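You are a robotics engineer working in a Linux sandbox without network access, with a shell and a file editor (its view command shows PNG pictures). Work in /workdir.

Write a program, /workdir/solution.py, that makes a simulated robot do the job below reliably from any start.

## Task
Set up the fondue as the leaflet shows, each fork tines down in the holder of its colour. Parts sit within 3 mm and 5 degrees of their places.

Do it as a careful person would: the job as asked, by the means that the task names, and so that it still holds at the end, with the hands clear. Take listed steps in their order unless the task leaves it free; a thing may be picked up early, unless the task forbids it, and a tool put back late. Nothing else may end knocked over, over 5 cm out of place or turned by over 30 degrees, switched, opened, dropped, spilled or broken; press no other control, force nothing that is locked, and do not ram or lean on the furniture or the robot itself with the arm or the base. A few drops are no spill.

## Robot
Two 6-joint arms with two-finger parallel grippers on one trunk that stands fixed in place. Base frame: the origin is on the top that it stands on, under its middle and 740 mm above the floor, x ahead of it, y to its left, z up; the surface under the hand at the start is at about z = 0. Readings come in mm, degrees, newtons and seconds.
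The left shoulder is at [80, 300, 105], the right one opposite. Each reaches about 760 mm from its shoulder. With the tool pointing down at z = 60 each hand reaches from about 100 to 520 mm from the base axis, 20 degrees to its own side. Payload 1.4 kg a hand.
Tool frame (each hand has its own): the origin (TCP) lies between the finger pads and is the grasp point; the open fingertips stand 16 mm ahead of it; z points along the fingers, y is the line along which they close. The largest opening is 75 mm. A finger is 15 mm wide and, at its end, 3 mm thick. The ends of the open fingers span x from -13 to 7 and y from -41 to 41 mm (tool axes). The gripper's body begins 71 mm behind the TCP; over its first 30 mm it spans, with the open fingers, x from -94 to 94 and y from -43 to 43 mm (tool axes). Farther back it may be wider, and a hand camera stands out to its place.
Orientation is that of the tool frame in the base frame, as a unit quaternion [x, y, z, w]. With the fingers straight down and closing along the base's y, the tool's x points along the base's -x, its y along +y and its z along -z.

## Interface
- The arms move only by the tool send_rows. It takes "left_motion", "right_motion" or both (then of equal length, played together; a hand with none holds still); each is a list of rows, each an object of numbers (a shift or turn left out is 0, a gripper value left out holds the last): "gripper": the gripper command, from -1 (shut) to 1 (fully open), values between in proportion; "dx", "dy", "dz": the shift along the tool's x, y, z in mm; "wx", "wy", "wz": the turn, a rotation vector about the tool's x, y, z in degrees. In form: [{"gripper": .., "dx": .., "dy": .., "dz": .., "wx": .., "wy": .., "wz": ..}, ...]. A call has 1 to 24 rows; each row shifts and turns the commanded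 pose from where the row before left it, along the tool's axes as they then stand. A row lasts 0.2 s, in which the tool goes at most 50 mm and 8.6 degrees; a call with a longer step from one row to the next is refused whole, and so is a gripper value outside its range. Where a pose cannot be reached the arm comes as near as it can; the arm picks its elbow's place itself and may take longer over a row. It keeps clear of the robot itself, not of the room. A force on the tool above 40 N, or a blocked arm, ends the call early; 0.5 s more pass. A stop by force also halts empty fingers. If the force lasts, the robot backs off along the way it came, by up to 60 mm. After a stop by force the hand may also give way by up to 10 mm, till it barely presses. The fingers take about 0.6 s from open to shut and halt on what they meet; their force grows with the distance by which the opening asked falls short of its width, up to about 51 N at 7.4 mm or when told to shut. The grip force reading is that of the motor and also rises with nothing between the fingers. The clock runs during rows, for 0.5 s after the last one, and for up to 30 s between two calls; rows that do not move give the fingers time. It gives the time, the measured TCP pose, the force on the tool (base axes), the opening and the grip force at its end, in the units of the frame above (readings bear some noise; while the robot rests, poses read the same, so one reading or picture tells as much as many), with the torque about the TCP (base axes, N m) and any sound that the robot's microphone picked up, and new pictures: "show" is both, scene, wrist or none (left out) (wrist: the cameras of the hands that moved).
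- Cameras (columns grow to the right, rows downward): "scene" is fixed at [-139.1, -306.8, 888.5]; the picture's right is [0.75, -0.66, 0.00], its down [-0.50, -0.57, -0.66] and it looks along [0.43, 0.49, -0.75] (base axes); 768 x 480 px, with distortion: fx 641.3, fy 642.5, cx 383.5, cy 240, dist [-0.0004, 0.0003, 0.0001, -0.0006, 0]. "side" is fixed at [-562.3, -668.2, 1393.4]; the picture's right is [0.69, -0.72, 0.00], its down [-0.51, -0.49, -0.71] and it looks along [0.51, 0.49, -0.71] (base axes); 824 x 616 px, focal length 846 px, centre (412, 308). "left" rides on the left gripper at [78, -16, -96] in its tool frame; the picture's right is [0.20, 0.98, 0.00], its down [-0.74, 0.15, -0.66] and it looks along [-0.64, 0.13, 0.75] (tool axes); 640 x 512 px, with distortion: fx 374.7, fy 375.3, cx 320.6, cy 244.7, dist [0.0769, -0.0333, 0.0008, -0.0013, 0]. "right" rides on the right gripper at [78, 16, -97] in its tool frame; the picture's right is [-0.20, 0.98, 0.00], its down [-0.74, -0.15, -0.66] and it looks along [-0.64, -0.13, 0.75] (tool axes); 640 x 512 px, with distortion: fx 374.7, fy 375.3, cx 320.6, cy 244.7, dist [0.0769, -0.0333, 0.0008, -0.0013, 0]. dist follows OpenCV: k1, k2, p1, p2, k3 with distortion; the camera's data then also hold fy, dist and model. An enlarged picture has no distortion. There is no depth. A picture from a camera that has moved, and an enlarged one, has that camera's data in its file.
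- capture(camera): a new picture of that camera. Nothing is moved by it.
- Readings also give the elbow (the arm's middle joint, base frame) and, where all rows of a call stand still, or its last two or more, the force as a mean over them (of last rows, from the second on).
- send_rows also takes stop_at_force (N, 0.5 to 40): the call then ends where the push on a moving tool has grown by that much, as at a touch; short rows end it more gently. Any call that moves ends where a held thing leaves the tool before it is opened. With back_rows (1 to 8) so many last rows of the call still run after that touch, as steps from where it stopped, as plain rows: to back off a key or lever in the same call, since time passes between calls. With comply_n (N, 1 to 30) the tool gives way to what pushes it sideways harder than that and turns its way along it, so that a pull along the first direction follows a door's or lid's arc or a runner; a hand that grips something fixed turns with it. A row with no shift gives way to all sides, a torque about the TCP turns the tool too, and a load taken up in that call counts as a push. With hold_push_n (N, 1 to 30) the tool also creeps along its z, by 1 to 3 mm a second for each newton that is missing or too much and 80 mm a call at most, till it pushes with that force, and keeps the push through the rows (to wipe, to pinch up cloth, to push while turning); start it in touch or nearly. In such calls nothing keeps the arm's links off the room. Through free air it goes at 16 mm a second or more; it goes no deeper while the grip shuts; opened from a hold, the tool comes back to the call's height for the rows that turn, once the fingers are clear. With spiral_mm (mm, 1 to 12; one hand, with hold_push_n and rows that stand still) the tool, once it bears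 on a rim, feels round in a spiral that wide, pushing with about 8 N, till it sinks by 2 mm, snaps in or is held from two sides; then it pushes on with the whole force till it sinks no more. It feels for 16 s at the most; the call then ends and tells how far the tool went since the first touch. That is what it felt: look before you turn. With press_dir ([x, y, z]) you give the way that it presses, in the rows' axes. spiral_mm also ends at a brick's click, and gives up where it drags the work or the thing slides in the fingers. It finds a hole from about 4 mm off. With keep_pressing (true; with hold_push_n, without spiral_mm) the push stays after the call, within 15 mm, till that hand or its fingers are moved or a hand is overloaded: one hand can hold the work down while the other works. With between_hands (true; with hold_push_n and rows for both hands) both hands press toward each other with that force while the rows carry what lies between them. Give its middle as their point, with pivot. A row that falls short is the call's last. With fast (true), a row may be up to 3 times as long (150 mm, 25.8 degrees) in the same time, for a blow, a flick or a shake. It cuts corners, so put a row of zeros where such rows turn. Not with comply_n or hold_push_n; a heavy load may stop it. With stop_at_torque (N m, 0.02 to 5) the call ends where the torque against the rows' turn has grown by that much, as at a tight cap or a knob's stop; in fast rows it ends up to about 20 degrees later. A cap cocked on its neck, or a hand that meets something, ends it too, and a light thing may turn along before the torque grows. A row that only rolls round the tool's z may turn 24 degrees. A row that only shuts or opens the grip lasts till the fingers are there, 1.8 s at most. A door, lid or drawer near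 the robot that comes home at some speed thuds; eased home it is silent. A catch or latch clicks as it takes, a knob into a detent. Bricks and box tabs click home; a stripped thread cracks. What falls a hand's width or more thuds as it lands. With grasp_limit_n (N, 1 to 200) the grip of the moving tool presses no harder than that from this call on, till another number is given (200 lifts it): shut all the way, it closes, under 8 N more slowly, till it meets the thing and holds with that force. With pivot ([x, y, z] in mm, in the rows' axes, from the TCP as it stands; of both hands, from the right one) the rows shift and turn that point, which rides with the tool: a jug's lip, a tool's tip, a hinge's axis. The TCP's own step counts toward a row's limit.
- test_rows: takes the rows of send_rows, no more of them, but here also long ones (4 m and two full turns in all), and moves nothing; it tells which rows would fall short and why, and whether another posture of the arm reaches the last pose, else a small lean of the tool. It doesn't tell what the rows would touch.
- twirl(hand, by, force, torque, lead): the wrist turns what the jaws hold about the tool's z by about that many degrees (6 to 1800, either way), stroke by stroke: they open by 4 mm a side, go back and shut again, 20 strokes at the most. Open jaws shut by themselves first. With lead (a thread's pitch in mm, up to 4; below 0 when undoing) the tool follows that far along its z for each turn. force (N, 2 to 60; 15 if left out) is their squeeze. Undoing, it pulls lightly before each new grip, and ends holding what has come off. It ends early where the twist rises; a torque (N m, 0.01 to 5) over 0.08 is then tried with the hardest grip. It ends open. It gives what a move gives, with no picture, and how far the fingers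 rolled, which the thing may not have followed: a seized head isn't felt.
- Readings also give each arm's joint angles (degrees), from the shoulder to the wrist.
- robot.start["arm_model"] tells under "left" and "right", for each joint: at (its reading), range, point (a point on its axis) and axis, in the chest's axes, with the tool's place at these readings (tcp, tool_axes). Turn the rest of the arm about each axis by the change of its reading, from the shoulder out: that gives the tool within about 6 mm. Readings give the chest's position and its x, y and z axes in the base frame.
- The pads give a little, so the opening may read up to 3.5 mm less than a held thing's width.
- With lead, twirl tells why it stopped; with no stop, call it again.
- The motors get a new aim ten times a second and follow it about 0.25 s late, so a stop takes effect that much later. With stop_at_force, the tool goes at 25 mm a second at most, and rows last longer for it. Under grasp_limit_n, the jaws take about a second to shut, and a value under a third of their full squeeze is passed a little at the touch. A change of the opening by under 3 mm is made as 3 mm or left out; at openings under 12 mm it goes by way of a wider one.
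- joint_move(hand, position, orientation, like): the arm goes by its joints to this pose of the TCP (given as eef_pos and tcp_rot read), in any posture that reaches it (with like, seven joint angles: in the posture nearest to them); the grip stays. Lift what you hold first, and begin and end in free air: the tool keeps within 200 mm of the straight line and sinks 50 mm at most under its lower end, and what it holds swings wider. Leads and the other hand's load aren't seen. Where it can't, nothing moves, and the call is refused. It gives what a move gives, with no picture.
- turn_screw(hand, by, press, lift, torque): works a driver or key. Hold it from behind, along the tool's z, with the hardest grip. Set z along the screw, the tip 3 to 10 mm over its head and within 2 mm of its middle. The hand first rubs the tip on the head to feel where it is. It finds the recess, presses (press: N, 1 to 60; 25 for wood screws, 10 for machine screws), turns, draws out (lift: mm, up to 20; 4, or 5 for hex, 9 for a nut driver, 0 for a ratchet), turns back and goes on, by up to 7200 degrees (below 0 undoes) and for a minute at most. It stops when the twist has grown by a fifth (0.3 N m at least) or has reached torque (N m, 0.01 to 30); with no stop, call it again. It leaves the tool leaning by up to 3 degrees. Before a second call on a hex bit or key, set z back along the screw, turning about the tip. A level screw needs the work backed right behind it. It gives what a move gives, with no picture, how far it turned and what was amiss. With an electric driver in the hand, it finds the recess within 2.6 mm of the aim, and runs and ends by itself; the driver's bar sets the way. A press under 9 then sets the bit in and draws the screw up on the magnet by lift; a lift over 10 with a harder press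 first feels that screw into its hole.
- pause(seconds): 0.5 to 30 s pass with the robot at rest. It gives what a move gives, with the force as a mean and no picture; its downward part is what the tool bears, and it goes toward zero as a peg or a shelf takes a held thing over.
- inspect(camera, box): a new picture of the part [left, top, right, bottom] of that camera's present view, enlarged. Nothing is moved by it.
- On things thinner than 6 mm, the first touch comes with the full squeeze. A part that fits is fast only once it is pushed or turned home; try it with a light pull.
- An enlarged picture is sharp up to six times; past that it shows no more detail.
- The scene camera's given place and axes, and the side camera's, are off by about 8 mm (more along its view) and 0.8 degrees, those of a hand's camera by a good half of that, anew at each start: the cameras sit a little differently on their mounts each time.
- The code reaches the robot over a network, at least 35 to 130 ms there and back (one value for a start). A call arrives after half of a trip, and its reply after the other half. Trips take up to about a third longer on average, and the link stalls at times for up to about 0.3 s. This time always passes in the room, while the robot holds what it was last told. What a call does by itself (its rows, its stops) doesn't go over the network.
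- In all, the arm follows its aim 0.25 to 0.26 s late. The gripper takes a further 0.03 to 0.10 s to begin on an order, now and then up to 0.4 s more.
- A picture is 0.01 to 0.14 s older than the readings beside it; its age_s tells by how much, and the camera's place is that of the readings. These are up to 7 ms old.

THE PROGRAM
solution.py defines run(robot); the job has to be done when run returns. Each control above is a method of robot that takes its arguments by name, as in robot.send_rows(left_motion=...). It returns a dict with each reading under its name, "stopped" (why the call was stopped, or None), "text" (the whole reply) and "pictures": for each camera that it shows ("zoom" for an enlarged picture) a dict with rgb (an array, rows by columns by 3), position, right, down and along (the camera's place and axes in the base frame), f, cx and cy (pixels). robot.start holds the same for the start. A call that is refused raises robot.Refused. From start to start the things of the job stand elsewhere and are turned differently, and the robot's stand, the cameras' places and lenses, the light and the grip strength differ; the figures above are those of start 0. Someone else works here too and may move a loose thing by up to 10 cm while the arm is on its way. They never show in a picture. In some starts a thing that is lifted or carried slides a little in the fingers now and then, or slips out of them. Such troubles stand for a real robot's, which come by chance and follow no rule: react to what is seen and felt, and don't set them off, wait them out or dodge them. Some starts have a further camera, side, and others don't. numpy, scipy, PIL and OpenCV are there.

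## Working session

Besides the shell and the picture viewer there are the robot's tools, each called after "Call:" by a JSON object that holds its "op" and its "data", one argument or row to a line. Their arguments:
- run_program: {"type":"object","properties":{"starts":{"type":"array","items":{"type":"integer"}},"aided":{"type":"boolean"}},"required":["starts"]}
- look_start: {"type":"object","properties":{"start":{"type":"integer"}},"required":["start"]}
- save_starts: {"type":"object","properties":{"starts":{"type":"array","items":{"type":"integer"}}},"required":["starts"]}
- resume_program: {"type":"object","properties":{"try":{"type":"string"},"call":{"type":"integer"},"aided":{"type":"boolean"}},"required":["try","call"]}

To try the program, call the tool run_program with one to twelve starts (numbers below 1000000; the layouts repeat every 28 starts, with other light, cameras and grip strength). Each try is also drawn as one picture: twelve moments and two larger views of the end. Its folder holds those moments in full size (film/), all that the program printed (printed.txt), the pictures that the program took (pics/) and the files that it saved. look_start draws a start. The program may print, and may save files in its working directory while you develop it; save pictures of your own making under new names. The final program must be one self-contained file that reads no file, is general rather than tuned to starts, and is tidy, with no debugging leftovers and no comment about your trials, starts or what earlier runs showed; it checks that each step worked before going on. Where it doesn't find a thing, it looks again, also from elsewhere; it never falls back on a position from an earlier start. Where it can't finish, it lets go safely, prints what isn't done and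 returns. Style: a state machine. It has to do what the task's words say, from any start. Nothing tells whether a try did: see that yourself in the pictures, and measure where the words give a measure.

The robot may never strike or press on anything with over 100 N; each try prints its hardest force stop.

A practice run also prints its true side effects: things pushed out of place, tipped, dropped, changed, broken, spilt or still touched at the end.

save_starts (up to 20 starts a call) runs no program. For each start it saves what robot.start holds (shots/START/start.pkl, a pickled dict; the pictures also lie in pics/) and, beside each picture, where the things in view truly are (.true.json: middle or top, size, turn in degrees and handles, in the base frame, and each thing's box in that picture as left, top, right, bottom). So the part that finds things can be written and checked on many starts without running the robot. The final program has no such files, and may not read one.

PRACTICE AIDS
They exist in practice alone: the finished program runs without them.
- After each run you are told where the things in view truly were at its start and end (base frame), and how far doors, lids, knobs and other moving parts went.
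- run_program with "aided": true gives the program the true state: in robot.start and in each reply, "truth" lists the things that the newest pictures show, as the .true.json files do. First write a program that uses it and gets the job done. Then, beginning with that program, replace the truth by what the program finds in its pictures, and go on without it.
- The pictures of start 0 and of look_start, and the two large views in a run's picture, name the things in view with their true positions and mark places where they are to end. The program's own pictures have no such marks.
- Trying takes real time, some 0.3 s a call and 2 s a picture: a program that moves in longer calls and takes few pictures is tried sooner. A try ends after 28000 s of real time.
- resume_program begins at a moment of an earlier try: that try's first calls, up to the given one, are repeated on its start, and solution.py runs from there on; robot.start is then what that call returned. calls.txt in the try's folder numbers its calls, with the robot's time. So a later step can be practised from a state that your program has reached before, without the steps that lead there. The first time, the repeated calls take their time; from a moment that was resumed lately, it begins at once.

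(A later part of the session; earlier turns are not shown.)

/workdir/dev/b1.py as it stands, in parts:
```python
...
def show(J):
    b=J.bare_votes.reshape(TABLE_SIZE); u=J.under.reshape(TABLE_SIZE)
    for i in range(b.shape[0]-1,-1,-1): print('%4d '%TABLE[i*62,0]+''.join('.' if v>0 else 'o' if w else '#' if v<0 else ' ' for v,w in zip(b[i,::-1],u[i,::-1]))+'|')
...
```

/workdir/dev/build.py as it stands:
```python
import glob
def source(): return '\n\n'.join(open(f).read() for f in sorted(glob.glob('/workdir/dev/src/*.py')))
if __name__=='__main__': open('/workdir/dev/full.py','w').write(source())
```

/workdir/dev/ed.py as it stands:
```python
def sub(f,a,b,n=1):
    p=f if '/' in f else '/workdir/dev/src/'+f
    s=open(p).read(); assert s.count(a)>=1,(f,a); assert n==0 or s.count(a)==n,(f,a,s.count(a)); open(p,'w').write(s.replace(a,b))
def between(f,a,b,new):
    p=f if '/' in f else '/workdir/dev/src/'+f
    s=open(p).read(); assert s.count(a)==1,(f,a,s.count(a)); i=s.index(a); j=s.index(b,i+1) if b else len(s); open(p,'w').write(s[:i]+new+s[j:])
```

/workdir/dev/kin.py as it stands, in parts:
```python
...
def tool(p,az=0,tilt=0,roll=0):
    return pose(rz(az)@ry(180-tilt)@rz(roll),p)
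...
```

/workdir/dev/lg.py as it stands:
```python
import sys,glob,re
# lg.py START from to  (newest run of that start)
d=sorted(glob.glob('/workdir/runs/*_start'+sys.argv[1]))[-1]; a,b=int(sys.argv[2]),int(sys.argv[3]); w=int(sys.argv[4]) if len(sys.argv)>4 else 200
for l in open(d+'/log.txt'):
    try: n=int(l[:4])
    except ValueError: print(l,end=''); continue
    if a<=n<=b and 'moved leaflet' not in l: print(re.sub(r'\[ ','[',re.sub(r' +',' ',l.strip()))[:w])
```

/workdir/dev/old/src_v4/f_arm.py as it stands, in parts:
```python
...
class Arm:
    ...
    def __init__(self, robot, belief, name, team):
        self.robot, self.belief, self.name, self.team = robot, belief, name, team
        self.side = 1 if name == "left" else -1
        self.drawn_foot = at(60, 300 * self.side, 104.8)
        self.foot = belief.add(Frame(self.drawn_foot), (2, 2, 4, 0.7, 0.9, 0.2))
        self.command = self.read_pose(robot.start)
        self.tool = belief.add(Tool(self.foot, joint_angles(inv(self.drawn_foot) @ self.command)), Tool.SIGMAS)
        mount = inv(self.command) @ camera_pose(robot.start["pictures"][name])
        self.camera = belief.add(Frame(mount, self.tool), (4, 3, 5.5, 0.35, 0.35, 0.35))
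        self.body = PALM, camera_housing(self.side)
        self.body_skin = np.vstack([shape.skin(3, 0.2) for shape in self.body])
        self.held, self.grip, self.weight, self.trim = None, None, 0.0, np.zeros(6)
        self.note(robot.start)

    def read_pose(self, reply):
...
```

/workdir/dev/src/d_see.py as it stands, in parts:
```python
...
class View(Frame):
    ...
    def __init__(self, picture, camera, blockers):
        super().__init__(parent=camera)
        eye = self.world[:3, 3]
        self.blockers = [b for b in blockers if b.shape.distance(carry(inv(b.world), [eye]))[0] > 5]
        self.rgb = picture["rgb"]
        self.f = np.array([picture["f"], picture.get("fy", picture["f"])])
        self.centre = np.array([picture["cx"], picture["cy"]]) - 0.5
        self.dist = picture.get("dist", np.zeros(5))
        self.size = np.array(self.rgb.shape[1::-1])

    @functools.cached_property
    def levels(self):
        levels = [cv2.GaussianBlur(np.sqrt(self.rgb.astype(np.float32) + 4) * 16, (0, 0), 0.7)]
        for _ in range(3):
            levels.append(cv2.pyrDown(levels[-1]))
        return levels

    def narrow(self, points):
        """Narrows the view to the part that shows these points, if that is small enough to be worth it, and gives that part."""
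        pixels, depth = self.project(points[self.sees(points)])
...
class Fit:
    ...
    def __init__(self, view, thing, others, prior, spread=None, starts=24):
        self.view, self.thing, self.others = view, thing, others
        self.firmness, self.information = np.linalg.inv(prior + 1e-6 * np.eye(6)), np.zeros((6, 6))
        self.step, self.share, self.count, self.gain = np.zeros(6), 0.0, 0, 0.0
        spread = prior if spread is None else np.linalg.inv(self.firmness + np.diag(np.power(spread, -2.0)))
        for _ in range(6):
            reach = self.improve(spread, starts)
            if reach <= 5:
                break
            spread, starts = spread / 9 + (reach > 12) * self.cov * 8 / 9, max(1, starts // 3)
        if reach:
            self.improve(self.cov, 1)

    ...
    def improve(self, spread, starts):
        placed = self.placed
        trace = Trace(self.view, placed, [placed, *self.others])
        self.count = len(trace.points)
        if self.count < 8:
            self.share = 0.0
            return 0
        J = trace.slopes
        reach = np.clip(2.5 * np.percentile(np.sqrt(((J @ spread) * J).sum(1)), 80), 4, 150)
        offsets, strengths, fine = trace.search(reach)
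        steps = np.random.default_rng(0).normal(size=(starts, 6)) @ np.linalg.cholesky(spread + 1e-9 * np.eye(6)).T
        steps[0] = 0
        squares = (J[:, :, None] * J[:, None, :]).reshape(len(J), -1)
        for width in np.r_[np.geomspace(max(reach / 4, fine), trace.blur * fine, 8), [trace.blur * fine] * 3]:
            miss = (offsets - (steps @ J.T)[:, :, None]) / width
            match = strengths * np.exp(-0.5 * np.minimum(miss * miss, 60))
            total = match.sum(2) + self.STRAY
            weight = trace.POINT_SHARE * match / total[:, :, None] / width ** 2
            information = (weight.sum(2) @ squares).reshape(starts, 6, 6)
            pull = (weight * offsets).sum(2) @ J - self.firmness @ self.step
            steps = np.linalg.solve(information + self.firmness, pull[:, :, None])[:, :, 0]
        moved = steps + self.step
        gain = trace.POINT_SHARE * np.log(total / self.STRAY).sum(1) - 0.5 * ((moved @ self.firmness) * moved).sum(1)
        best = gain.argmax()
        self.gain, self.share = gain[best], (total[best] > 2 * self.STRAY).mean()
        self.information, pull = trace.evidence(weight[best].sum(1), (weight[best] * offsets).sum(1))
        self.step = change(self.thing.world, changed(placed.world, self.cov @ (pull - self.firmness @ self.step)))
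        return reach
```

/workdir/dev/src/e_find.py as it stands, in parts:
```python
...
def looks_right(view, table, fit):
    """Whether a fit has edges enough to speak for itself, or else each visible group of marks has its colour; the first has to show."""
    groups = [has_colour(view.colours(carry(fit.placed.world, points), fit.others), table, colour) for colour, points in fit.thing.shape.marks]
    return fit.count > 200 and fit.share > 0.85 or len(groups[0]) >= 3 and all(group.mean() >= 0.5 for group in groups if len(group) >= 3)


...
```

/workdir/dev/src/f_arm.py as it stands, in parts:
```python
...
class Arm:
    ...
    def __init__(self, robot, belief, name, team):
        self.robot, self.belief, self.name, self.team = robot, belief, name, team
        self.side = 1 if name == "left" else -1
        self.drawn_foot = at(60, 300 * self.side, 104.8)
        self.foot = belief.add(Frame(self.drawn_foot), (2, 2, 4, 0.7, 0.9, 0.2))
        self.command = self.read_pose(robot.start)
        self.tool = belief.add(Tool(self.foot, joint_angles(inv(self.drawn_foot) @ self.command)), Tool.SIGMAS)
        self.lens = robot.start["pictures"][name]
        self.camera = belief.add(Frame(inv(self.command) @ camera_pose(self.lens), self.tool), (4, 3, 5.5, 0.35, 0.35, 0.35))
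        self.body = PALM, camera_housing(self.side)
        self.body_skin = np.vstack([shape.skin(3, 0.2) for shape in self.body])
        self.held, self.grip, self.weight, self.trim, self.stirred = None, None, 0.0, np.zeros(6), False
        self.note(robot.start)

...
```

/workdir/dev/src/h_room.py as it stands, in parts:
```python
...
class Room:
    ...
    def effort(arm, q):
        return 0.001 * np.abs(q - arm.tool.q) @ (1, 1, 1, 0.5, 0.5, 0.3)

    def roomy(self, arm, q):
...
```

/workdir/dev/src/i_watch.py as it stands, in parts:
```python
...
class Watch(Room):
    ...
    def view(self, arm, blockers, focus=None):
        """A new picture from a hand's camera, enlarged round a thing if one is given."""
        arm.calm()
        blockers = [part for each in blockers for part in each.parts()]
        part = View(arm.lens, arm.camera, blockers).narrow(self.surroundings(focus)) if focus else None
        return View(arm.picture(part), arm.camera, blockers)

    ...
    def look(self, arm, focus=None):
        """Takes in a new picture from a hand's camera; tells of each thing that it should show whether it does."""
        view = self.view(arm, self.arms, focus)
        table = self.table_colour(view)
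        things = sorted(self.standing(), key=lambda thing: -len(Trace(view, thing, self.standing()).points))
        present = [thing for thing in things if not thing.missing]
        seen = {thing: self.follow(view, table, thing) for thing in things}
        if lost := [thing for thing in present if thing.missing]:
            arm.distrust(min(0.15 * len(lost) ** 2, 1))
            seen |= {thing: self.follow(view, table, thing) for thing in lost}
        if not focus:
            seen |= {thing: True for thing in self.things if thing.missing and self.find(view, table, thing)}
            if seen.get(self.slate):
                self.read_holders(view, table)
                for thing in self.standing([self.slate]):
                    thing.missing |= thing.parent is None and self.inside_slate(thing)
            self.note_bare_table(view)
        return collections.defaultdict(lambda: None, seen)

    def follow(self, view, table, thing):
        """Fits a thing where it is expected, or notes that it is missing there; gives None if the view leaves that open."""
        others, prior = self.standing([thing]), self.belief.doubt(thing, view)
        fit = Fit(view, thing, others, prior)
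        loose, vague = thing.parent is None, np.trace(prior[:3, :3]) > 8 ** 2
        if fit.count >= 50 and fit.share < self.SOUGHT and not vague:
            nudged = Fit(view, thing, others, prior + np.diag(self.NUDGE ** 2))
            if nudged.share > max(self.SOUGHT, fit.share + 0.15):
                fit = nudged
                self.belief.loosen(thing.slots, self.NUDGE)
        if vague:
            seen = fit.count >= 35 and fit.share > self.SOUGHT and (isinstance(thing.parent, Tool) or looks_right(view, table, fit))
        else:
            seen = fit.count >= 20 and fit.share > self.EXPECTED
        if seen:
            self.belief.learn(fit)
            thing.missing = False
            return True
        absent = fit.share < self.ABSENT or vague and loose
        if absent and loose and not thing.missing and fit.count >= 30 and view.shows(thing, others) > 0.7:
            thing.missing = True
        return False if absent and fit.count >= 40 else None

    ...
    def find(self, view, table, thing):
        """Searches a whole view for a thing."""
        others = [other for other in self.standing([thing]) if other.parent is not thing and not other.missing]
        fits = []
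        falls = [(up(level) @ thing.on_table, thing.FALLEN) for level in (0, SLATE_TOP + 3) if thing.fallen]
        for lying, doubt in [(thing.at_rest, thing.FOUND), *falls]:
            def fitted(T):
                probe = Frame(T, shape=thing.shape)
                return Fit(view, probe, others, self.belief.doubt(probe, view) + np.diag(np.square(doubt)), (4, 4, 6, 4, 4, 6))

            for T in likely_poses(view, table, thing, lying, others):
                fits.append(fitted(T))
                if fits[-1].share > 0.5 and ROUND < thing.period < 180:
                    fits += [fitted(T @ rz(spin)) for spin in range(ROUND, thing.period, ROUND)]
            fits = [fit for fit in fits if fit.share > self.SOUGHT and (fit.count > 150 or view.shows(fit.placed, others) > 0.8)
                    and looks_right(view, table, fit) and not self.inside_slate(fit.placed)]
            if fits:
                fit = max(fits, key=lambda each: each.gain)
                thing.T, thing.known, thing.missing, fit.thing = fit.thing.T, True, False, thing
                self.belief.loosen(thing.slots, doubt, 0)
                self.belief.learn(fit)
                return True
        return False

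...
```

```bash
cd /workdir/dev; python lg.py 88 503 522 200; echo; python lg.py 88 540 553 200; echo; python lg.py 93 538 553 200; echo;  python lg.py 101 585 600 200
```

```text
506 695 look r gap 10.5 slate 110/0.90; yello 52/0.92 [-0.1 -0.7 -1.1 -0.7 -0.3 0.5]; err [-1.8 1.6 -0.9] tilt 1.5/1; serr [-1.6 0.4 0.2]; vg 2.73
506 695 outlook l 1.17
509 701 look l gap 9.1 z1.8 d266 e50 slate 370/0.88; yello 128/0.92 [0.4 -0.4 1.2 0.4 0.2 -0.3]; err [-1.3 0.9 0.9] tilt 1.1/1; serr [-1.6 0.4 0.2]; vg 0.97
510 702 app r z 83 err [-0.4 3. 7.3 1.3 -0.2 -0.3] trim [-0.5 0.8 5. 0.7 -0.1 -0.1] F [7.7 3.1 1.7]
511 703 app r z 79 err [-1.5 1. 5.2 0.8 -0.3 -0. ] trim [-1.8 0.8 8.5 1.1 -0.2 -0.1] F [12. 5. 1.7]
512 704 app r z 75 err [1. 1.2 1.1 0.3 -0.4 0. ] trim [-1.5 1.4 9.3 1.2 -0.4 -0.1] F [11.9 5.2 1.1]
514 705 look l gap 9.1 z1.8 d280 e52 slate 402/0.90; yello 126/0.97 [-0.2 0.2 -1. 0.1 0.1 -0. ]; err [-0.8 0.3 0.3] tilt 0.1/0; serr [-1.6 0.4 0.2]; vg 1.05
515 705 look r gap 10.5 slate 122/0.93; yello 48/0.92 [-0.3 -0.2 0. -0.2 0.1 0.1]; err [-1. 0.2 0.3] tilt 0.2/0; serr [-1.6 0.4 0.2]; vg 0.76
516 706 app r z 71 err [0.9 0.3 -0.5 0. -0.3 -0. ] trim [-1.1 1.6 9. 1.2 -0.5 -0.1] F [12.2 5.2 1.4]
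517 707 app r z 66 err [-0.7 -0.7 -2.1 -0.3 0.1 0.1] trim [-1.4 1.5 8.1 1.1 -0.5 -0.1] F [8.3 3.2 1.2]
518 708 app r z 61 err [-0.9 -0.4 0.2 -0.2 -0.1 0.3] trim [-1.8 1.4 8.2 1.1 -0.5 -0. ] F [11.5 4.8 1. ]
519 709 app r z 56 err [0. 0.5 0.5 -0.2 -0.2 0.3] trim [-1.8 1.7 8.4 1. -0.6 0. ] F [12.6 5.8 1. ]
520 710 app r z 51 err [-1.4 0.1 -7.1 -0.4 0.2 0.3] trim [-2.3 2. 5.6 0.9 -0.5 0.1] F [2.3 0.6 2. ]
520 710 SETBACK place Setback the yellow fork does not go down
520 710 RECOVER yellow fork

540 734 app r z 79 err [0.2 0.1 1.8 0.1 -0.3 0. ] trim [-0.8 2.4 4.4 0.4 -0.6 -0.2] F [11.6 4.7 0.9]
541 735 app r z 75 err [0.1 -0.5 -2.2 0. -0.1 -0.1] trim [-0.8 2. 2.8 0.4 -0.7 -0.2] F [12.3 3.5 1.9]
543 736 look l gap 9.1 z2.4 d354 e57 slate 438/0.91; yello 112/0.98 [0.3 -0.4 -0.5 0. 0. -0. ]; err [-1.7 -0.1 1.3] tilt 0.1/0; serr [-1.7 0.4 0.2]; vg 0.96
544 736 look r gap 10.5 slate 118/0.92; yello 47/0.83 [0. 0. 0.1 -0.1 -0. -0. ]; err [-1.6 0. 1.2] tilt 0.1/0; serr [-1.7 0.4 0.2]; vg 0.76
545 738 app r z 71 err [1.3 0.4 -0.4 0.2 -0.2 -0.1] trim [-0.2 2.1 2.5 0.5 -0.8 -0.3] F [12.2 5.2 1.6]
546 739 app r z 66 err [-0.7 -1. -3.1 -0.2 0.3 0. ] trim [-0.3 1.8 1.3 0.5 -0.7 -0.3] F [5.5 3.2 1.7]
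547 740 app r z 61 err [-0.3 -0.8 -0.7 0. -0. -0. ] trim [-0.4 1.5 1. 0.5 -0.7 -0.3] F [10.9 4.8 1.2]
548 741 app r z 56 err [0. -0.6 2.6 0.1 -0.1 -0.1] trim [-0.5 1.2 2.1 0.5 -0.8 -0.3] F [10.8 5.5 0.6]
549 742 app r z 51 err [0.7 -0.4 1.7 0. -0.1 -0.1] trim [-0.2 1. 2.7 0.5 -0.8 -0.3] F [11.1 5.7 0.1]
550 743 app r z 42 err [0.6 -0.1 0.9 -0.3 0.5 0.1] trim [0.2 1.1 3.1 0.4 -0.7 -0.3] F [10.9 4.4 1.6]
551 744 app r z 33 err [-1.5 -0.1 1.3 0.5 0.6 0.4] trim [-0. 0.8 3.6 0.6 -0.5 -0.2] F [7.9 5.9 -0.5]
552 745 app r z 24 err [-1.1 -0.7 -1.5 -0.1 0.6 0.3] trim [-0.2 0.6 3. 0.6 -0.3 -0.1] F [7.3 3.7 0.8]
553 746 app r z 15 err [-1.3 -0.3 -7.1 -0.3 0.4 0.3] trim [-0.4 0.6 0.1 0.5 -0.2 -0. ] F [0. 1.2 3. ]
553 746 SETBACK place Setback the yellow fork does not go down
553 746 RECOVER yellow fork

538 794 look l gap 9.1 z1.9 d281 e41 slate 201/0.93; yello 138/0.86 [0.4 0.1 0.3 0.1 -0.1 -0. ]; err [-11.8 10. 0.6] tilt 1.8/2; serr [-12.8 9.8 0.4]; vg 0.66
539 795 app r z 83 err [0.5 1.4 9.1 1.5 0.1 0. ] trim [0.4 -0.4 6.2 0.7 0. 0. ] F [11.3 6. 1.2]
540 796 app r z 79 err [0.8 -0.2 1.7 0.7 -0.1 0. ] trim [0.9 -1.2 7.4 1.1 -0. 0. ] F [12. 5.8 1.3]
541 797 app r z 75 err [0.4 0.1 -0.5 0.6 -0. 0.2] trim [1.1 -1.6 7. 1.3 -0.1 0.1] F [11.2 5.9 1.5]
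543 798 look l gap 9.1 z1.9 d285 e42 slate 207/0.93; yello 138/0.89 [0.2 -0. 0.8 0.1 -0.1 -0. ]; err [-11.8 9.7 0.3] tilt 0.7/1; serr [-12.8 9.8 0.4]; vg 1.19
544 798 look r gap 10.6 slate 136/0.92; yello 45/1.00 [0.1 -0.1 -0. -0.2 -0.1 -0.1]; err [-11.6 9.7 0.3] tilt 0.7/1; serr [-12.8 9.8 0.4]; vg 0.99
545 799 app r z 71 err [-0. 0.2 -1.8 0.3 -0.3 0.1] trim [0.9 -1.7 5.7 1.5 -0.2 0.2] F [10.1 4.8 0.9]
546 800 app r z 66 err [0.3 0.4 1.4 0.3 -0.6 0.1] trim [0.7 -1.7 6.3 1.6 -0.4 0.2] F [11.7 6.3 0.9]
547 801 app r z 61 err [0.8 0.8 0.9 0.1 -0.4 0.1] trim [0.8 -1.4 6.6 1.6 -0.5 0.2] F [11. 5.5 0.7]
548 802 app r z 56 err [-0.4 -0.2 0.3 -0.2 -0.1 0.1] trim [0.6 -1.4 6.8 1.5 -0.5 0.2] F [10.9 4.1 1. ]
549 802 app r z 51 err [-0.9 -0.2 -1.1 -0.2 -0.1 0.1] trim [0.2 -1.4 6.3 1.5 -0.5 0.3] F [12. 4.7 0.9]
550 803 app r z 42 err [-0.2 0. 1.6 -0.2 -0.1 0.1] trim [0. -1.3 7. 1.4 -0.5 0.3] F [12.4 6.1 0.2]
551 804 app r z 33 err [0.6 -1.3 -1.6 -0.1 0.2 -0. ] trim [0.3 -1.8 6.3 1.4 -0.5 0.3] F [11.5 6.1 -0.2]
552 805 app r z 24 err [-0.7 -0.9 -8.6 -0.4 0.3 -0.1] trim [0.2 -2. 3. 1.3 -0.4 0.2] F [-0.2 1.3 2.5]
552 805 SETBACK place Setback the yellow fork does not go down
552 805 RECOVER yellow fork

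586 824 look r gap 10.5 slate 88/0.94; yello 52/0.96 [1.7 -0.6 -1.6 -0.7 -1. 0. ]; err [16. -8.6 0.5] tilt 1.3/0; serr [18. -10.8 0.3]; vg 2.64
586 824 outlook l 1.23
589 830 look l gap 9.5 z1.6 d253 e68 slate 396/0.92; yello 132/0.97 [1. -1.4 0.8 -0.2 -0.2 0.1]; err [16.8 -9.8 1.6] tilt 1.4/0; serr [18. -10.8 0.3]; vg 1.09
590 832 app r z 83 err [0.6 3.7 2.7 1. -0.3 0.2] trim [0.1 1.6 1.8 0.5 -0.2 0.1] F [1.4 0.3 2.7]
591 832 app r z 79 err [-1.6 2.5 1.1 0.9 -0. 0.2] trim [-1.1 2.6 2.5 0.9 -0.2 0.2] F [-6.8 -1.9 0.4]
592 833 app r z 75 err [0.8 0.4 6.1 0.4 -0.3 -0.1] trim [-0.8 2.5 6.7 1.1 -0.3 0.2] F [11.6 3.8 1.1]
594 835 look l gap 9.5 z1.7 d276 e70 slate 370/0.92; yello 124/0.97 [0.4 -0.5 -0.3 -0. -0.1 0.1]; err [16.5 -9.5 0.9] tilt 0.1/1; serr [18. -10.8 0.3]; vg 1.16
595 835 look r gap 10.5 slate 109/0.91; yello 49/0.92 [-0.7 -0.1 -0. -0.1 0.3 0.1]; err [16.5 -9.5 0.5] tilt 0.2/1; serr [18. -10.8 0.3]; vg 0.89
596 836 app r z 71 err [1. -0.8 -0.1 -0.3 -0. -0.1] trim [-0.1 2.2 6.7 1. -0.3 0.1] F [11.7 2.9 1.5]
597 837 app r z 66 err [0.5 -1.5 -1.9 -0.4 0.1 -0. ] trim [0.1 1.8 5.9 0.9 -0.3 0.1] F [-3. -1.4 -2.5]
598 838 app r z 61 err [1.1 -2.9 -6. -0.9 -0.1 -0.2] trim [0.5 1.1 3.6 0.6 -0.3 0.1] F [3.3 0.3 1.5]
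599 839 app r z 56 err [2.2 -5.3 -8. -1.8 -0.3 -0.5] trim [1.2 -0.1 0.5 0.1 -0.4 -0.1] F [3.5 1.1 2.2]
599 839 SETBACK place Setback the yellow fork does not go down
599 839 RECOVER yellow fork
```

```bash
cd /workdir/dev; python lg.py 88 170 190 220; echo; python lg.py 101 176 195 220; echo; python lg.py 84 352 372 200; echo;  python lg.py 104 660 674 200
```

```text
173 234 look l gap 37.8 slate 264/0.90; stand 296/0.93 [-0.1 0.1 0.1 -0.2 0.2 -0. ]; err [-1.9 0.1 -0.5] tilt 0.0/0; serr [-2.1 0.4 0.3]; vg 0.42
173 234 CHECK stand
173 234 MISFIT stand 0.10 [0.1 -0.2 0.2 -0.1 -0. 119.9] abs [0.2 0.1 0.2] TRUE [0. 0. 1.] tilt 0
173 234 MISFIT stand 0.10 [0.1 -0.2 0.2 -0.1 -0. 119.9] abs [0.2 0.1 0.2] TRUE [0. 0. 1.] tilt 0
173 234 PICK pot
174 239 grasp right pot top tilt 40 at [570.2 -96.4 52.4] q [27. 45.5 63.8 42.8 28.7 52.4]
176 245 moved fondue pot [602.0, -53.0, 28.0] -> [548.0, -42.0, 28.0] tilt 0 yaw -90.0
178 246 look r gap 25.9 !pot 231/0.20 [-2.9 -3.1 -1.6 0.6 0.6 -0. ]; err [50.6 -11.6 -0.3] tilt 0.2/0
178 246 SETBACK pick Setback the pot is not where it was
178 246 RECOVER pot
185 260 look r gap 10.1 slate 94/0.86; pot 156/0.92 found; err [-2.7 0.3 -0.1] tilt 0.0/0; serr [-2.1 0.5 0.3]
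185 260 PICK pot
187 268 grasp left pot top tilt 40 at [506.1 -75.7 52.7] q [-41.2 46.8 63.3 30.2 -1.7 7.3]

178 272 look r gap 10.0 z3.3 d421 e37 slate 468/0.90; flame 184/0.93 [0.5 0.4 -0.6 -0.3 0.4 0.1]; err [18.9 -9.4 -0.4] tilt 0.6/0; serr [17.7 -10.1 0.4]; vg 1.17
179 272 look l gap 68.0 slate 417/0.84; flame 214/0.94 [-0.4 -0.4 0.3 0.2 0. -0. ]; !stand 130/0.06; err [18.6 -9.6 -0.1] tilt 0.6/0; serr [17.7 -10.1 0.4]; vg 0.50
179 272 CHECK flame ring
179 272 MISFIT flame ring 0.32 [0.5 -0.8 0.1 0.3 0.6 89.8] abs [-0.2 0.7 0.1] TRUE [0.5 0.8 0.7] tilt 0
179 272 MISFIT flame ring 0.32 [0.5 -0.8 0.1 0.3 0.6 89.8] abs [-0.2 0.7 0.1] TRUE [0.5 0.8 0.7] tilt 0
179 272 PICK stand
180 278 grasp left stand top tilt 30 at [542.7 371.2 69.4] q [9.3 31.9 79.6 39.2 5.6 10.5]
184 282 look l gap 46.0 !stand 372/0.19 [-1.7 -2.8 1.2 0.4 -0. 2.3] MISSING; err [67.6 -56.1 -0.9] tilt 0.1/0
184 282 SETBACK pick Setback the stand is not where it was
184 282 RECOVER stand
191 295 look l gap 10.0 slate 153/0.93; stand 130/0.92 found; err [23.9 -11.8 -1. ] tilt 0.0/0; serr [17.8 -10.2 0.4]
191 295 PICK stand
191 295 grasp left stand top tilt 30 at [519.2 416.5 69.3] q [13.3 28.6 84.7 37.2 -4.1 -6.5]

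352 469 look l gap 67.0 splas 449/0.80 [-0.1 0. 0.1 0. -0. 0.6]; err [9.1 -10.2 0.5] tilt 1.8/2; vg 0.44
353 471 app l z 149 err [0.3 -2.1 -2.9 -0.5 0.3 -0.7] trim [0.3 -1.3 -2. -0.2 0.1 -0.3] F [4.4 -1.2 1.3]
354 472 app l z 145 err [0.6 -1.1 -0.7 -0.2 0. -0.3] trim [0.7 -2. -2.5 -0.3 0.2 -0.5] F [3.2 -2.1 1.6]
355 472 app l z 141 err [-0.4 -0.6 -1.2 -0.1 0.1 -0.2] trim [0.5 -2.3 -3.3 -0.4 0.2 -0.6] F [3.6 -1.4 2.8]
357 474 look l gap 67.0 !slate 10/1.00; splas 449/0.84 [0. 0. -0. -0. 0. 0.7]; err [9.3 -10. 0.3] tilt 0.4/0; vg 0.32
358 475 app l z 137 err [0.6 1.4 0.7 -0.2 -0.1 0.1] trim [0.9 -1.3 -2.8 -0.5 0.2 -0.5] F [3.4 -0.5 2.6]
360 477 app l z 149 err [-2.1 0.6 -3.3 0.1 0.7 0.1] trim [-0.4 -0.9 -5.1 -0.4 0.5 -0.5] F [2. -1.2 2.3]
361 478 app l z 145 err [1.2 0.1 2.1 0.1 -0.2 0.2] trim [0.3 -0.9 -3.6 -0.4 0.4 -0.4] F [0.7 -1.5 2.6]
362 479 app l z 141 err [-0.2 -0.5 -0.4 0.1 -0.1 0.1] trim [0.2 -1.2 -3.9 -0.3 0.4 -0.3] F [0. -0.8 1.1]
364 480 look l gap 67.0 !slate 10/1.00; splas 449/0.83 [0. 0. -0. 0. -0. 0.7]; err [9.3 -10. -0. ] tilt 0.3/0; vg 0.32
365 481 app l z 137 err [1. 0.4 1.7 0.1 -0.4 0.2] trim [0.8 -1. -2.7 -0.3 0.2 -0.2] F [5.3 -0.3 2.8]
366 482 app l z 132 err [-1. 1. -2. 0.2 0.1 0.3] trim [0.4 -0.6 -3.6 -0.3 0.2 -0.1] F [1. 0.3 1.7]
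367 483 app l z 127 err [-1.6 1.1 -3.9 0.1 0.5 0.2] trim [-0.1 -0.2 -5.1 -0.2 0.4 -0. ] F [0.9 0. 6.8]
369 484 look l gap 67.0 slate 23/0.91; splas 448/0.88 [0.3 -0. -0. -0.1 -0.9 -0.1]; err [9.4 -9.9 -0.2] tilt 1.6/2; serr [8.7 -10.1 0.2]; vg 0.33
369 484 SETBACK place Setback the splash guard is not in its seat
369 484 RECOVER splash guard
372 488 PLACE splash guard
372 488 put left splash guard at [433.8 227.8 127.2] q [-12.2 -2.9 107.1 37.2 -3.7 -5.4]

660 903 look r gap 10.1 !yello 32/0.22; white 69/0.93 [-0.5 1.4 0. 0.9 0.2 -0.1]; err [-1.8 -9.2 -0. ] tilt 0.8/0; vg 6.24
660 903 outlook l 0.89
663 910 look l gap 9.1 z1.8 d279 e68 slate 161/0.93; white 111/0.92 [-1. -1.9 -0.1 -0.5 0.3 -0.1]; err [-2.5 -10.4 0. ] tilt 0.3/0; serr [-0.7 -8.4 0.3]; vg 0.75
664 911 app r z 83 err [1.5 4.4 1.7 0.2 -0.7 0.5] trim [0.5 2.9 1.2 0.1 -0.3 0.2] F [-0.8 0.1 2.3]
665 912 app r z 79 err [2.2 0.1 -0.2 0. -0.4 0.1] trim [1.6 2.9 1. 0.1 -0.6 0.3] F [-0.3 -0.7 2.9]
666 913 app r z 75 err [1.1 -0.8 0.9 0.2 -0.6 0. ] trim [1.8 2.1 1.6 0.2 -0.8 0.3] F [-0.9 -0.8 2.6]
668 914 look l gap 9.1 z1.8 d294 e70 slate 175/0.89; white 115/0.90 [0.2 -0.6 0.5 0. 0.1 -0.1]; err [-2.6 -10. 0.4] tilt 0.5/0; serr [-0.7 -8.4 0.3]; vg 0.89
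669 914 look r gap 10.1 white 66/0.91 [0.3 -0.1 0.1 -0.1 -0.2 0. ]; err [-2.3 -10.1 0.3] tilt 0.3/0; vg 0.52
670 916 app r z 71 err [0.2 -0.3 0.2 0.2 -0.3 0.1] trim [1.6 1.7 1.7 0.3 -1. 0.3] F [0. -0.6 2.3]
671 916 app r z 66 err [-0.8 0.6 -0.4 0.2 -0.1 0.1] trim [1.3 1.9 1.6 0.4 -1. 0.4] F [-0.3 0.6 2.7]
672 917 app r z 61 err [-2.3 -2. -4.8 -0.7 0.8 -0.3] trim [0.7 1.4 -0.3 0.2 -0.8 0.3] F [-0.6 -1.2 5.4]
673 918 app r z 56 err [-2.8 -5.7 -9.3 -1.6 1.5 -0.9] trim [0.4 0. -3.9 -0.2 -0.4 0. ] F [-1.9 -3. 7.5]
673 918 SETBACK place Setback the white fork does not go down
673 918 RECOVER white fork
```

```bash
cd /workdir/dev; for f in ../runs/01[2-6]_start*/log.txt; do grep -H -n "STOPPED.*held thing left" $f | while IFS=: read a b c; do echo "== $a"; sed -n "$((b-4)),$((b+5))p" $a | grep -v leaflet | grep -v -E "SETBACK|RECOVER" | cut -c1-170 | sed 's/  */ /g' | head -6; done; done
```

```text
== ../runs/015_start64/log.txt
1057 1270 app l z 21 err [-0.5 -0.1 -0.6 0.4 0. 0.2] trim [ 3.9 -1.4 -1. -0.4 -0.8 -0.3] F [0.5 0.6 2.3]
1058 1272 grasped True gap 20.7
1059 1275 STOPPED left stopped in row 7 (left hand): the held thing left the tool; the commanded pose is now the measured one [1.0, -0.2, -0.4]
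1065 1285 look l gap 0.0 slate 90/0.84; lid 71/1.00 found; err [ 3.7 1.5 -3. ] tilt 0.8/0; serr [3. 0.8 0.6]
== ../runs/015_start73/log.txt
 426 548 look r gap 66.9 splas 403/0.85 [ 1.3 -0.9 0. -0.1 0. 0.1]; err [ 9. -13.1 1. ] tilt 0.5/0
 426 548 SET_DOWN splash guard
 426 548 put right splash guard at [220. 160. 0.] q [ 68.5 31.9 87.9 32. -11.5 -18.6]
 430 570 STOPPED right stopped in row 15 (right hand): the held thing left the tool; the commanded pose is now the measured one [1.1, -0.7, -0.1]
 435 576 look r gap 0.0 slate 126/0.94; splas 204/0.95 found; !green 49/0.59; err [16.5 -4.7 -0. ] tilt 0.0/0; serr [18.3 -9.4 0.6]
 435 576 PICK splash guard
== ../runs/015_start76/log.txt
1091 1474 grasped True gap 20.9
1094 1477 look l gap 20.9 lid 164/0.88 [ 0.3 -0.6 0.4 -0.1 -0.5 0.2]; err [-9.3 -3.9 -0.1] tilt 1.0/1
1094 1477 PLACE lid
1094 1477 put left lid at [399. 243.1 146. ] q [ -7.4 -10.8 110.1 42.2 6. 6.9]
1095 1480 STOPPED left stopped in row 8 (left hand): the held thing left the tool; the commanded pose is now the measured one [0.5, 0.4, -0.2]
1101 1492 look l gap 0.0 slate 41/0.93; lid 70/1.00 found; err [-8.7 -4.3 -0.9] tilt 0.0/0; serr [-0.3 -8.7 0.3]
== ../runs/015_start76/log.txt
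1112 1509 app l z 24 err [ 0. -0.1 0.1 0.3 -0.2 -0.2] trim [ 1.2 -0.6 -2.7 0.1 -0.6 -0.3] F [-0.3 0.8 2.9]
1114 1510 look l gap 44.3 lid 179/0.88 [ 0.2 0.4 -0.5 0.1 -0. -0.5]; err [-8.9 -4.6 -1.1] tilt 0.1/0
1115 1511 app l z 21 err [ 0.5 -0.5 -0.1 0.3 -0.2 -0.1] trim [ 1.6 -0.9 -2.9 0.2 -0.6 -0.3] F [0. 0.6 2. ]
1116 1513 grasped True gap 20.6
1117 1516 STOPPED left stopped in row 7 (left hand): the held thing left the tool; the commanded pose is now the measured one [1.6, -2.6, -0.7]
1122 1523 look l gap 0.0 lid 55/0.96 found; err [-10.5 -5.5 -1.2] tilt 1.0/0
== ../runs/015_start77/log.txt
 225 323 moved green fondue fork [493.0, -7.0, 15.0] -> [492.0, -3.0, 15.0] tilt 87 yaw 4.0
 225 323 moved splash guard [541.0, -186.0, 12.0] -> [536.0, -203.0, 12.0] tilt 0 yaw -93.0
 225 323 moved fork rest [441.0, -19.0, 6.0] -> [439.0, -17.0, 6.0] tilt 0 yaw -82.0
 225 323 STOPPED right stopped in row 6 (right hand): the held thing left the tool; the commanded pose is now the measured one [-6.7, -6.5, -5.0]
== ../runs/016_start104/log.txt
 107 163 grasped True gap 53.2
 110 166 look l gap 53.2 flame 220/0.90 [ 0. -0.4 0.4 -0.1 0.3 -0.1]; err [ 5.7 -2.4 -0.1] tilt 0.1/0
 110 166 PLACE flame ring
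 110 166 put left flame ring at [397.5 244. 37.1] q [-10.7 0.3 123.4 27.7 -4.2 -8.3]
 111 168 STOPPED left stopped in row 8 (left hand): the held thing left the tool; the commanded pose is now the measured one [-1.5, -0.7, -2.5]
 116 176 look l gap 0.0 slate 28/1.00; !flame 110/0.16 MISSING; err [29.4 5.3 -0.6] tilt 0.0/0; serr [-0.4 -8. 0.1]
```

```bash
cd /workdir/dev; cat > e41.py <<'E'
from ed import *
sub('d_see.py','''        self.size = np.array(self.rgb.shape[1::-1])
''','''        self.size = np.array(self.rgb.shape[1::-1])

    @functools.cached_property
    def glare(self):
        """Where the picture is blown out, so that no edge can show."""
        return cv2.erode(cv2.blur(self.rgb, (3, 3)).min(2), np.ones((5, 5))) > 245

    @property
    def dazzled(self):
        return self.glare.mean() > 0.15
''')
sub('d_see.py','''        self.count = len(trace.points)
        if self.count < 8:
''','''        legible = ~self.view.glare[tuple(np.rint(trace.pixels).astype(int).T[::-1])]
        self.count = legible.sum()
        if self.count < 8:
''')
sub('d_see.py','''(total[best] > 2 * self.STRAY).mean()''','''(total[best, legible] > 2 * self.STRAY).mean()''')
sub('e_find.py','''    return fit.count > 200 and fit.share > 0.85 or''','''    return fit.count > (80 if view.dazzled else 200) and fit.share > 0.85 or''')
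sub('i_watch.py','''        absent = fit.share < self.ABSENT or vague and loose
''','''        absent = fit.share < self.ABSENT or vague and loose and not view.dazzled
''')
sub('i_watch.py','''            if seen.get(self.slate):
''','''            arm.dazzled = view.dazzled
        if not (focus or view.dazzled):
            if seen.get(self.slate):
''')
sub('h_room.py','''        return 0.001 * np.abs(q - arm.tool.q) @ (1, 1, 1, 0.5, 0.5, 0.3)
''','''        """What counts against a look from these joint angles: the way there, and a camera that shows little."""
        return 0.001 * np.abs(q - arm.tool.q) @ (1, 1, 1, 0.5, 0.5, 0.3) + 0.6 * arm.dazzled
''')
sub('f_arm.py','''        self.held, self.grip, self.weight, self.trim, self.stirred = None, None, 0.0, np.zeros(6), False
''','''        self.held, self.grip, self.weight, self.trim = None, None, 0.0, np.zeros(6)
        self.stirred = self.dazzled = False
''')
E
python e41.py; python build.py; export OMP_NUM_THREADS=1 OPENBLAS_NUM_THREADS=1; python rp.py 78 200; sed 's/  */ /g' /tmp/rp78/log.txt | cut -c1-200
```

```text
 26 30 look l gap 10.0 stand 147/0.99 found
 29 37 look l gap 10.0 splas 66/0.83 found
 32 42 look l gap 10.0 burne 82/0.82 found
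 35 50 look l gap 10.0 
 40 64 look r gap 10.0 lid 70/1.00 found
 44 75 look l gap 10.0 flame 128/0.85 found
 48 86 look r gap 10.0 !burne 39/0.49 MISSING; !flame 93/0.31 MISSING; !splas 158/0.54; blue 36/0.89 found; yello 39/0.87 found; white 38/0.87 found
 52 97 look l gap 10.0 !burne 11/1.00 MISSING; !blue 41/0.61; !white 42/0.90
 55 104 look l gap 10.0 flame 43/0.88 found
 59 115 look l gap 10.0 !burne 29/0.52 MISSING
 64 130 look l gap 10.0 
 69 145 look r gap 10.0 
 72 154 look r gap 10.0 slate 319/0.95 found; !lid 27/1.00; serr [18. -6.1 0. ]
 76 164 look r gap 10.0 slate 117/0.88; pot 138/0.85 found; green 53/0.87 found; serr [ 8.9 -3.9 0. ]
 82 180 look l gap 10.0 !slate 22/0.41; !yello 41/0.59; !white 37/0.84
 85 186 look l gap 10.0 slate 256/0.78; !burne 12/0.50 MISSING; serr [0.7 0.5 0.1]
 91 204 look r gap 10.0 slate 228/0.95; burne 78/0.91 found; serr [-0. 1.1 0.2]
 94 208 look r gap 10.0 slate 101/0.92; serr [-0.2 1. 0.2]
 99 222 look l gap 10.0 slate 135/0.96; serr [-0.3 1.2 0.1]
 103 232 look r gap 10.0 slate 344/0.92; serr [-0.3 1.3 0.1]
 108 243 look l gap 75.1 slate 78/0.97; burne 116/0.83 [ 1. 1.1 0.4 0.1 -0. -1.5]; err [-3.8 1.8 -0. ] tilt 0.0/0; serr [-0.3 1.5 0.1]
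 114 253 look l gap 9.5 slate 68/0.97; burne 28/0.93 [ 0.1 0.2 -0.1 0. -0. -0.3]; err [-3.8 1.8 -0.1] tilt 0.0/0; serr [-0.3 1.6 0.1]
 117 259 look l gap 9.5 slate 174/0.93; burne 30/0.77 [-0. -0. -0. 0. 0. -0.]; err [-3.8 1.9 -0.1] tilt 0.0/0; serr [-0.3 1.6 0.1]
 122 272 look l gap 9.5 !slate 14/0.86; !burne 8/0.62 [ 0. 0. -0. -0. 0. -0.1]; err [-3.8 2. -0.1] tilt 0.0/0
 126 284 look r gap 10.0 slate 351/0.90; burne 88/0.92 [ 0.2 -0. -0.1 -0. -0. -0.3]; err [-3.8 1.9 -0.1] tilt 0.0/0; serr [-0.4 1.7 0.2]
 131 296 look l gap 75.1 slate 78/0.95; burne 97/0.88 [ 0.6 0.5 0.1 0. -0.1 -0.8]; err [-3.8 2. -0.1] tilt 0.1/0; serr [-0.4 1.8 0.2]
 137 306 look l gap 10.0 slate 68/0.91; burne 37/0.73 [ 0.5 0.4 0. 0. -0.1 -0.2]; err [-3.8 2.1 -0.2] tilt 0.1/0; serr [-0.4 1.8 0.2]
 140 310 look l gap 10.0 slate 273/0.80; !burne 9/0.89 [ 0. 0. 0. 0. -0. -0.]; err [-3.7 2.1 -0.2] tilt 0.1/0; serr [-0.3 1.9 0.2]
 145 326 look r gap 10.0 slate 264/0.92; burne 109/0.92 [ 0.2 -0. -0. -0. -0. -0.5]; err [-3.7 2.1 -0.2] tilt 0.1/0; serr [-0.4 1.9 0.2]
 150 338 look l gap 74.8 slate 45/0.98; burne 148/0.83 [ 0.4 0.8 0.5 0. -0.1 -1.8]; err [-3.9 2.3 -0.2] tilt 0.1/0; serr [-0.6 2.1 0.2]
 157 350 look l gap 9.7 slate 96/0.86; burne 73/0.78 [-0.2 0.1 0. -0.2 -0. 0.1]; err [-3.8 2.3 -0.2] tilt 0.1/0; serr [-0.6 2.1 0.2]
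 160 355 look l gap 9.7 slate 72/0.76; burne 51/0.86 [-0.2 -0.1 -0.1 -0. 0. 0.2]; err [-3.8 2.2 -0.1] tilt 0.1/0; serr [-0.5 2.1 0.2]
 163 358 look l gap 9.7 slate 196/0.84; burne 43/0.77 [-0. 0. -0. -0. -0. 0.4]; err [-3.7 2.2 -0.1] tilt 0.1/0; serr [-0.5 2. 0.3]
 168 372 look l gap 9.7 slate 276/0.86; err [-3.8 2.1 -0.2] tilt 0.1/0; serr [-0.5 2. 0.3]
 172 381 look l gap 9.7 !slate 9/1.00; !burne 12/0.50 [-0. -0. 0. -0. 0. -0.]; err [-3.7 2.1 -0.1] tilt 0.1/0
 176 393 look r gap 10.0 slate 190/0.93; !flame 100/0.54 MISSING; err [-3.7 2.1 -0.1] tilt 0.1/0; serr [-0.5 2. 0.3]
 181 408 look l gap 9.7 slate 59/0.98; burne 21/0.76 [-0.1 0.2 -0.1 0. 0. 0. ]; !flame 15/1.00 MISSING; err [-3.7 2.1 -0.2] tilt 0.1/0; serr [-0.5 1.9 0.3]
 185 418 look l gap 9.7 !slate 13/1.00; err [-3.7 2.1 -0.2] tilt 0.1/0
 188 424 look l gap 9.7 slate 80/0.93; flame 50/0.82 found; !green 33/0.55; err [-3.6 1.9 -0.2] tilt 0.1/0; serr [-0.5 1.7 0.4]
 192 436 look l gap 9.7 err [-3.6 2. -0.2] tilt 0.1/0
 196 448 look r gap 10.0 slate 339/0.91; err [-3.6 1.9 -0.2] tilt 0.1/0; serr [-0.5 1.7 0.4]
 200 460 look r gap 10.0 err [-3.6 1.8 -0.2] tilt 0.1/0
```

```bash
cd /workdir/dev; cat > e42.py <<'E'
from ed import *
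sub('d_see.py','''        self.gain, self.share = gain[best], (total[best, legible] > 2 * self.STRAY).mean()
''','''        matched = total[best] > 2 * self.STRAY
        self.gain, self.share, self.proven = gain[best], matched[legible].mean(), matched.mean()
''')
sub('d_see.py','''        self.step, self.share, self.count, self.gain = np.zeros(6), 0.0, 0, 0.0
''','''        self.step, self.gain, self.count = np.zeros(6), 0.0, 0
        self.share = self.proven = 0.0      # the share of the edge points that match: of those clear of glare, and of all
''')
sub('d_see.py','''            self.share = 0.0
''','''            self.share = self.proven = 0.0
''')
sub('i_watch.py','''if fit.share > self.SOUGHT and (fit.count > 150''','''if fit.proven > self.SOUGHT and (fit.count > 150''')
E
python e42.py; python build.py; export OMP_NUM_THREADS=1 OPENBLAS_NUM_THREADS=1; python rp.py 78 200; sed 's/  */ /g' /tmp/rp78/log.txt | cut -c1-150
```

```text
 26 30 look l gap 10.0 stand 147/0.99 found
 29 37 look l gap 10.0 
 32 42 look l gap 10.0 !stand 31/0.94
 35 50 look l gap 10.0 
 40 64 look r gap 10.0 splas 170/0.91 found; lid 69/1.00 found
 44 75 look l gap 10.0 
 48 86 look r gap 10.0 !splas 158/0.53; blue 35/0.89 found; yello 39/0.90 found; white 38/0.84 found
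 52 97 look l gap 10.0 !blue 43/0.56; !yello 43/0.63; !white 47/0.72
 55 104 look l gap 10.0 
 59 115 look l gap 10.0 
 64 130 look l gap 10.0 flame 122/0.98 found
 69 145 look r gap 10.0 
 72 154 look r gap 10.0 slate 319/0.95 found; serr [9.7 1.2 0. ]
 76 164 look r gap 10.0 slate 118/0.89; pot 138/0.83 found; green 53/0.87 found; serr [ 1.9 3.1 -0. ]
 82 180 look l gap 10.0 !slate 22/0.50; !yello 39/0.74; !white 37/0.92
 85 186 look l gap 10.0 slate 257/0.78; serr [0.6 1.6 0.3]
 91 204 look r gap 10.0 slate 227/0.95; serr [0.4 1.8 0.3]
 94 208 look r gap 10.0 slate 101/0.92; serr [0.4 1.9 0.3]
 99 222 look l gap 10.0 slate 132/0.95; serr [0.2 2. 0.2]
 103 232 look r gap 10.0 slate 344/0.92; burne 71/0.90 found; serr [0.3 2.1 0.2]
 108 243 look l gap 75.1 slate 78/0.97; burne 114/0.83 [ 0.1 0.9 -0.1 0. -0. -0. ]; err [-2.7 2.6 -0.1] tilt 0.0/0; serr [0.3 2.2 0.3]
 114 253 look l gap 9.5 slate 68/0.97; burne 28/0.79 [-0.1 -0. 0. -0. 0. 0.1]; err [-2.8 2.5 -0.1] tilt 0.0/0; serr [0.2 2.2 0.2]
 117 259 look l gap 9.5 slate 175/0.93; burne 30/0.73 [-0.1 -0. -0. 0. 0. 0. ]; err [-2.9 2.5 -0.1] tilt 0.0/0; serr [0.2 2.2 0.2]
 122 272 look l gap 9.5 !slate 13/0.85; err [-2.9 2.5 -0.1] tilt 0.0/0
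 126 284 look r gap 10.0 slate 353/0.91; burne 88/0.92 [ 0.1 -0.1 -0.1 -0. -0. -0.1]; err [-2.8 2.2 -0.1] tilt 0.0/0; serr [0.2 2. 0.3]
 131 296 look l gap 75.1 slate 78/0.95; burne 95/0.89 [ 0.4 0.4 0. 0. -0. -0.1]; err [-2.8 2.3 -0.2] tilt 0.1/0; serr [0.2 2. 0.3]
 137 306 look l gap 10.0 slate 68/0.90; burne 38/0.74 [ 0.3 0.1 -0. 0. -0. -0. ]; err [-2.9 2.3 -0.2] tilt 0.1/0; serr [0.2 2.1 0.3]
 140 310 look l gap 10.0 slate 271/0.82; !burne 9/0.89 [ 0. 0. 0. -0. -0. 0.]; err [-3.4 2.5 -0.2] tilt 0.1/0; serr [-0.2 2.2 0.3]
 145 326 look r gap 10.0 slate 264/0.92; burne 109/0.93 [ 0.2 -0.1 -0. -0. -0. -0.3]; err [-3.4 2.4 -0.2] tilt 0.1/0; serr [-0.3 2.2 0.3]
 150 338 look l gap 74.8 slate 45/0.98; burne 147/0.83 [ 0.2 0.8 0.5 0. -0.1 -0.4]; err [-3.6 2.6 -0.2] tilt 0.1/0; serr [-0.5 2.4 0.3]
 157 350 look l gap 9.7 slate 97/0.88; burne 72/0.76 [-0.1 -0.1 0. -0. -0. 0.6]; err [-3.7 2.6 -0.2] tilt 0.1/0; serr [-0.5 2.4 0.3]
 160 355 look l gap 9.7 slate 71/0.80; burne 51/0.78 [-0.3 -0. -0. -0. 0. 0.5]; err [-3.7 2.5 -0.1] tilt 0.1/0; serr [-0.5 2.4 0.3]
 163 358 look l gap 9.7 slate 194/0.83; burne 41/0.78 [-0. 0. -0. -0. -0. 0.6]; err [-3.9 2.6 -0.1] tilt 0.1/0; serr [-0.6 2.4 0.3]
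 168 372 look l gap 9.7 slate 276/0.85; err [-3.9 2.6 -0.1] tilt 0.1/0; serr [-0.7 2.4 0.3]
 172 381 look l gap 9.7 !slate 10/1.00; !burne 12/0.50 [-0. -0. 0. -0. 0. -0.1]; err [-3.9 2.6 -0.1] tilt 0.1/0
 176 393 look r gap 10.0 slate 189/0.93; !flame 100/0.54 MISSING; err [-3.9 2.6 -0.1] tilt 0.1/0; serr [-0.7 2.4 0.3]
 181 408 look l gap 9.7 slate 59/0.98; burne 22/0.68 [-0.1 0.2 -0.1 0. 0. 0.1]; !flame 15/0.87 MISSING; err [-3.9 2.6 -0.2] tilt 0.1/0; serr [-0.7 2.4
 185 418 look l gap 9.7 !slate 12/1.00; err [-4. 2.6 -0.2] tilt 0.1/0
 188 424 look l gap 9.7 slate 81/0.91; flame 52/0.87 found; !green 31/0.58; err [-4. 2.5 -0.2] tilt 0.1/0; serr [-0.7 2.3 0.3]
 192 436 look l gap 9.7 err [-4. 2.5 -0.2] tilt 0.1/0
 196 448 look r gap 10.0 slate 339/0.91; err [-4. 2.5 -0.2] tilt 0.1/0; serr [-0.7 2.3 0.4]
 200 460 look r gap 10.0 err [-4. 2.4 -0.2] tilt 0.1/0
```

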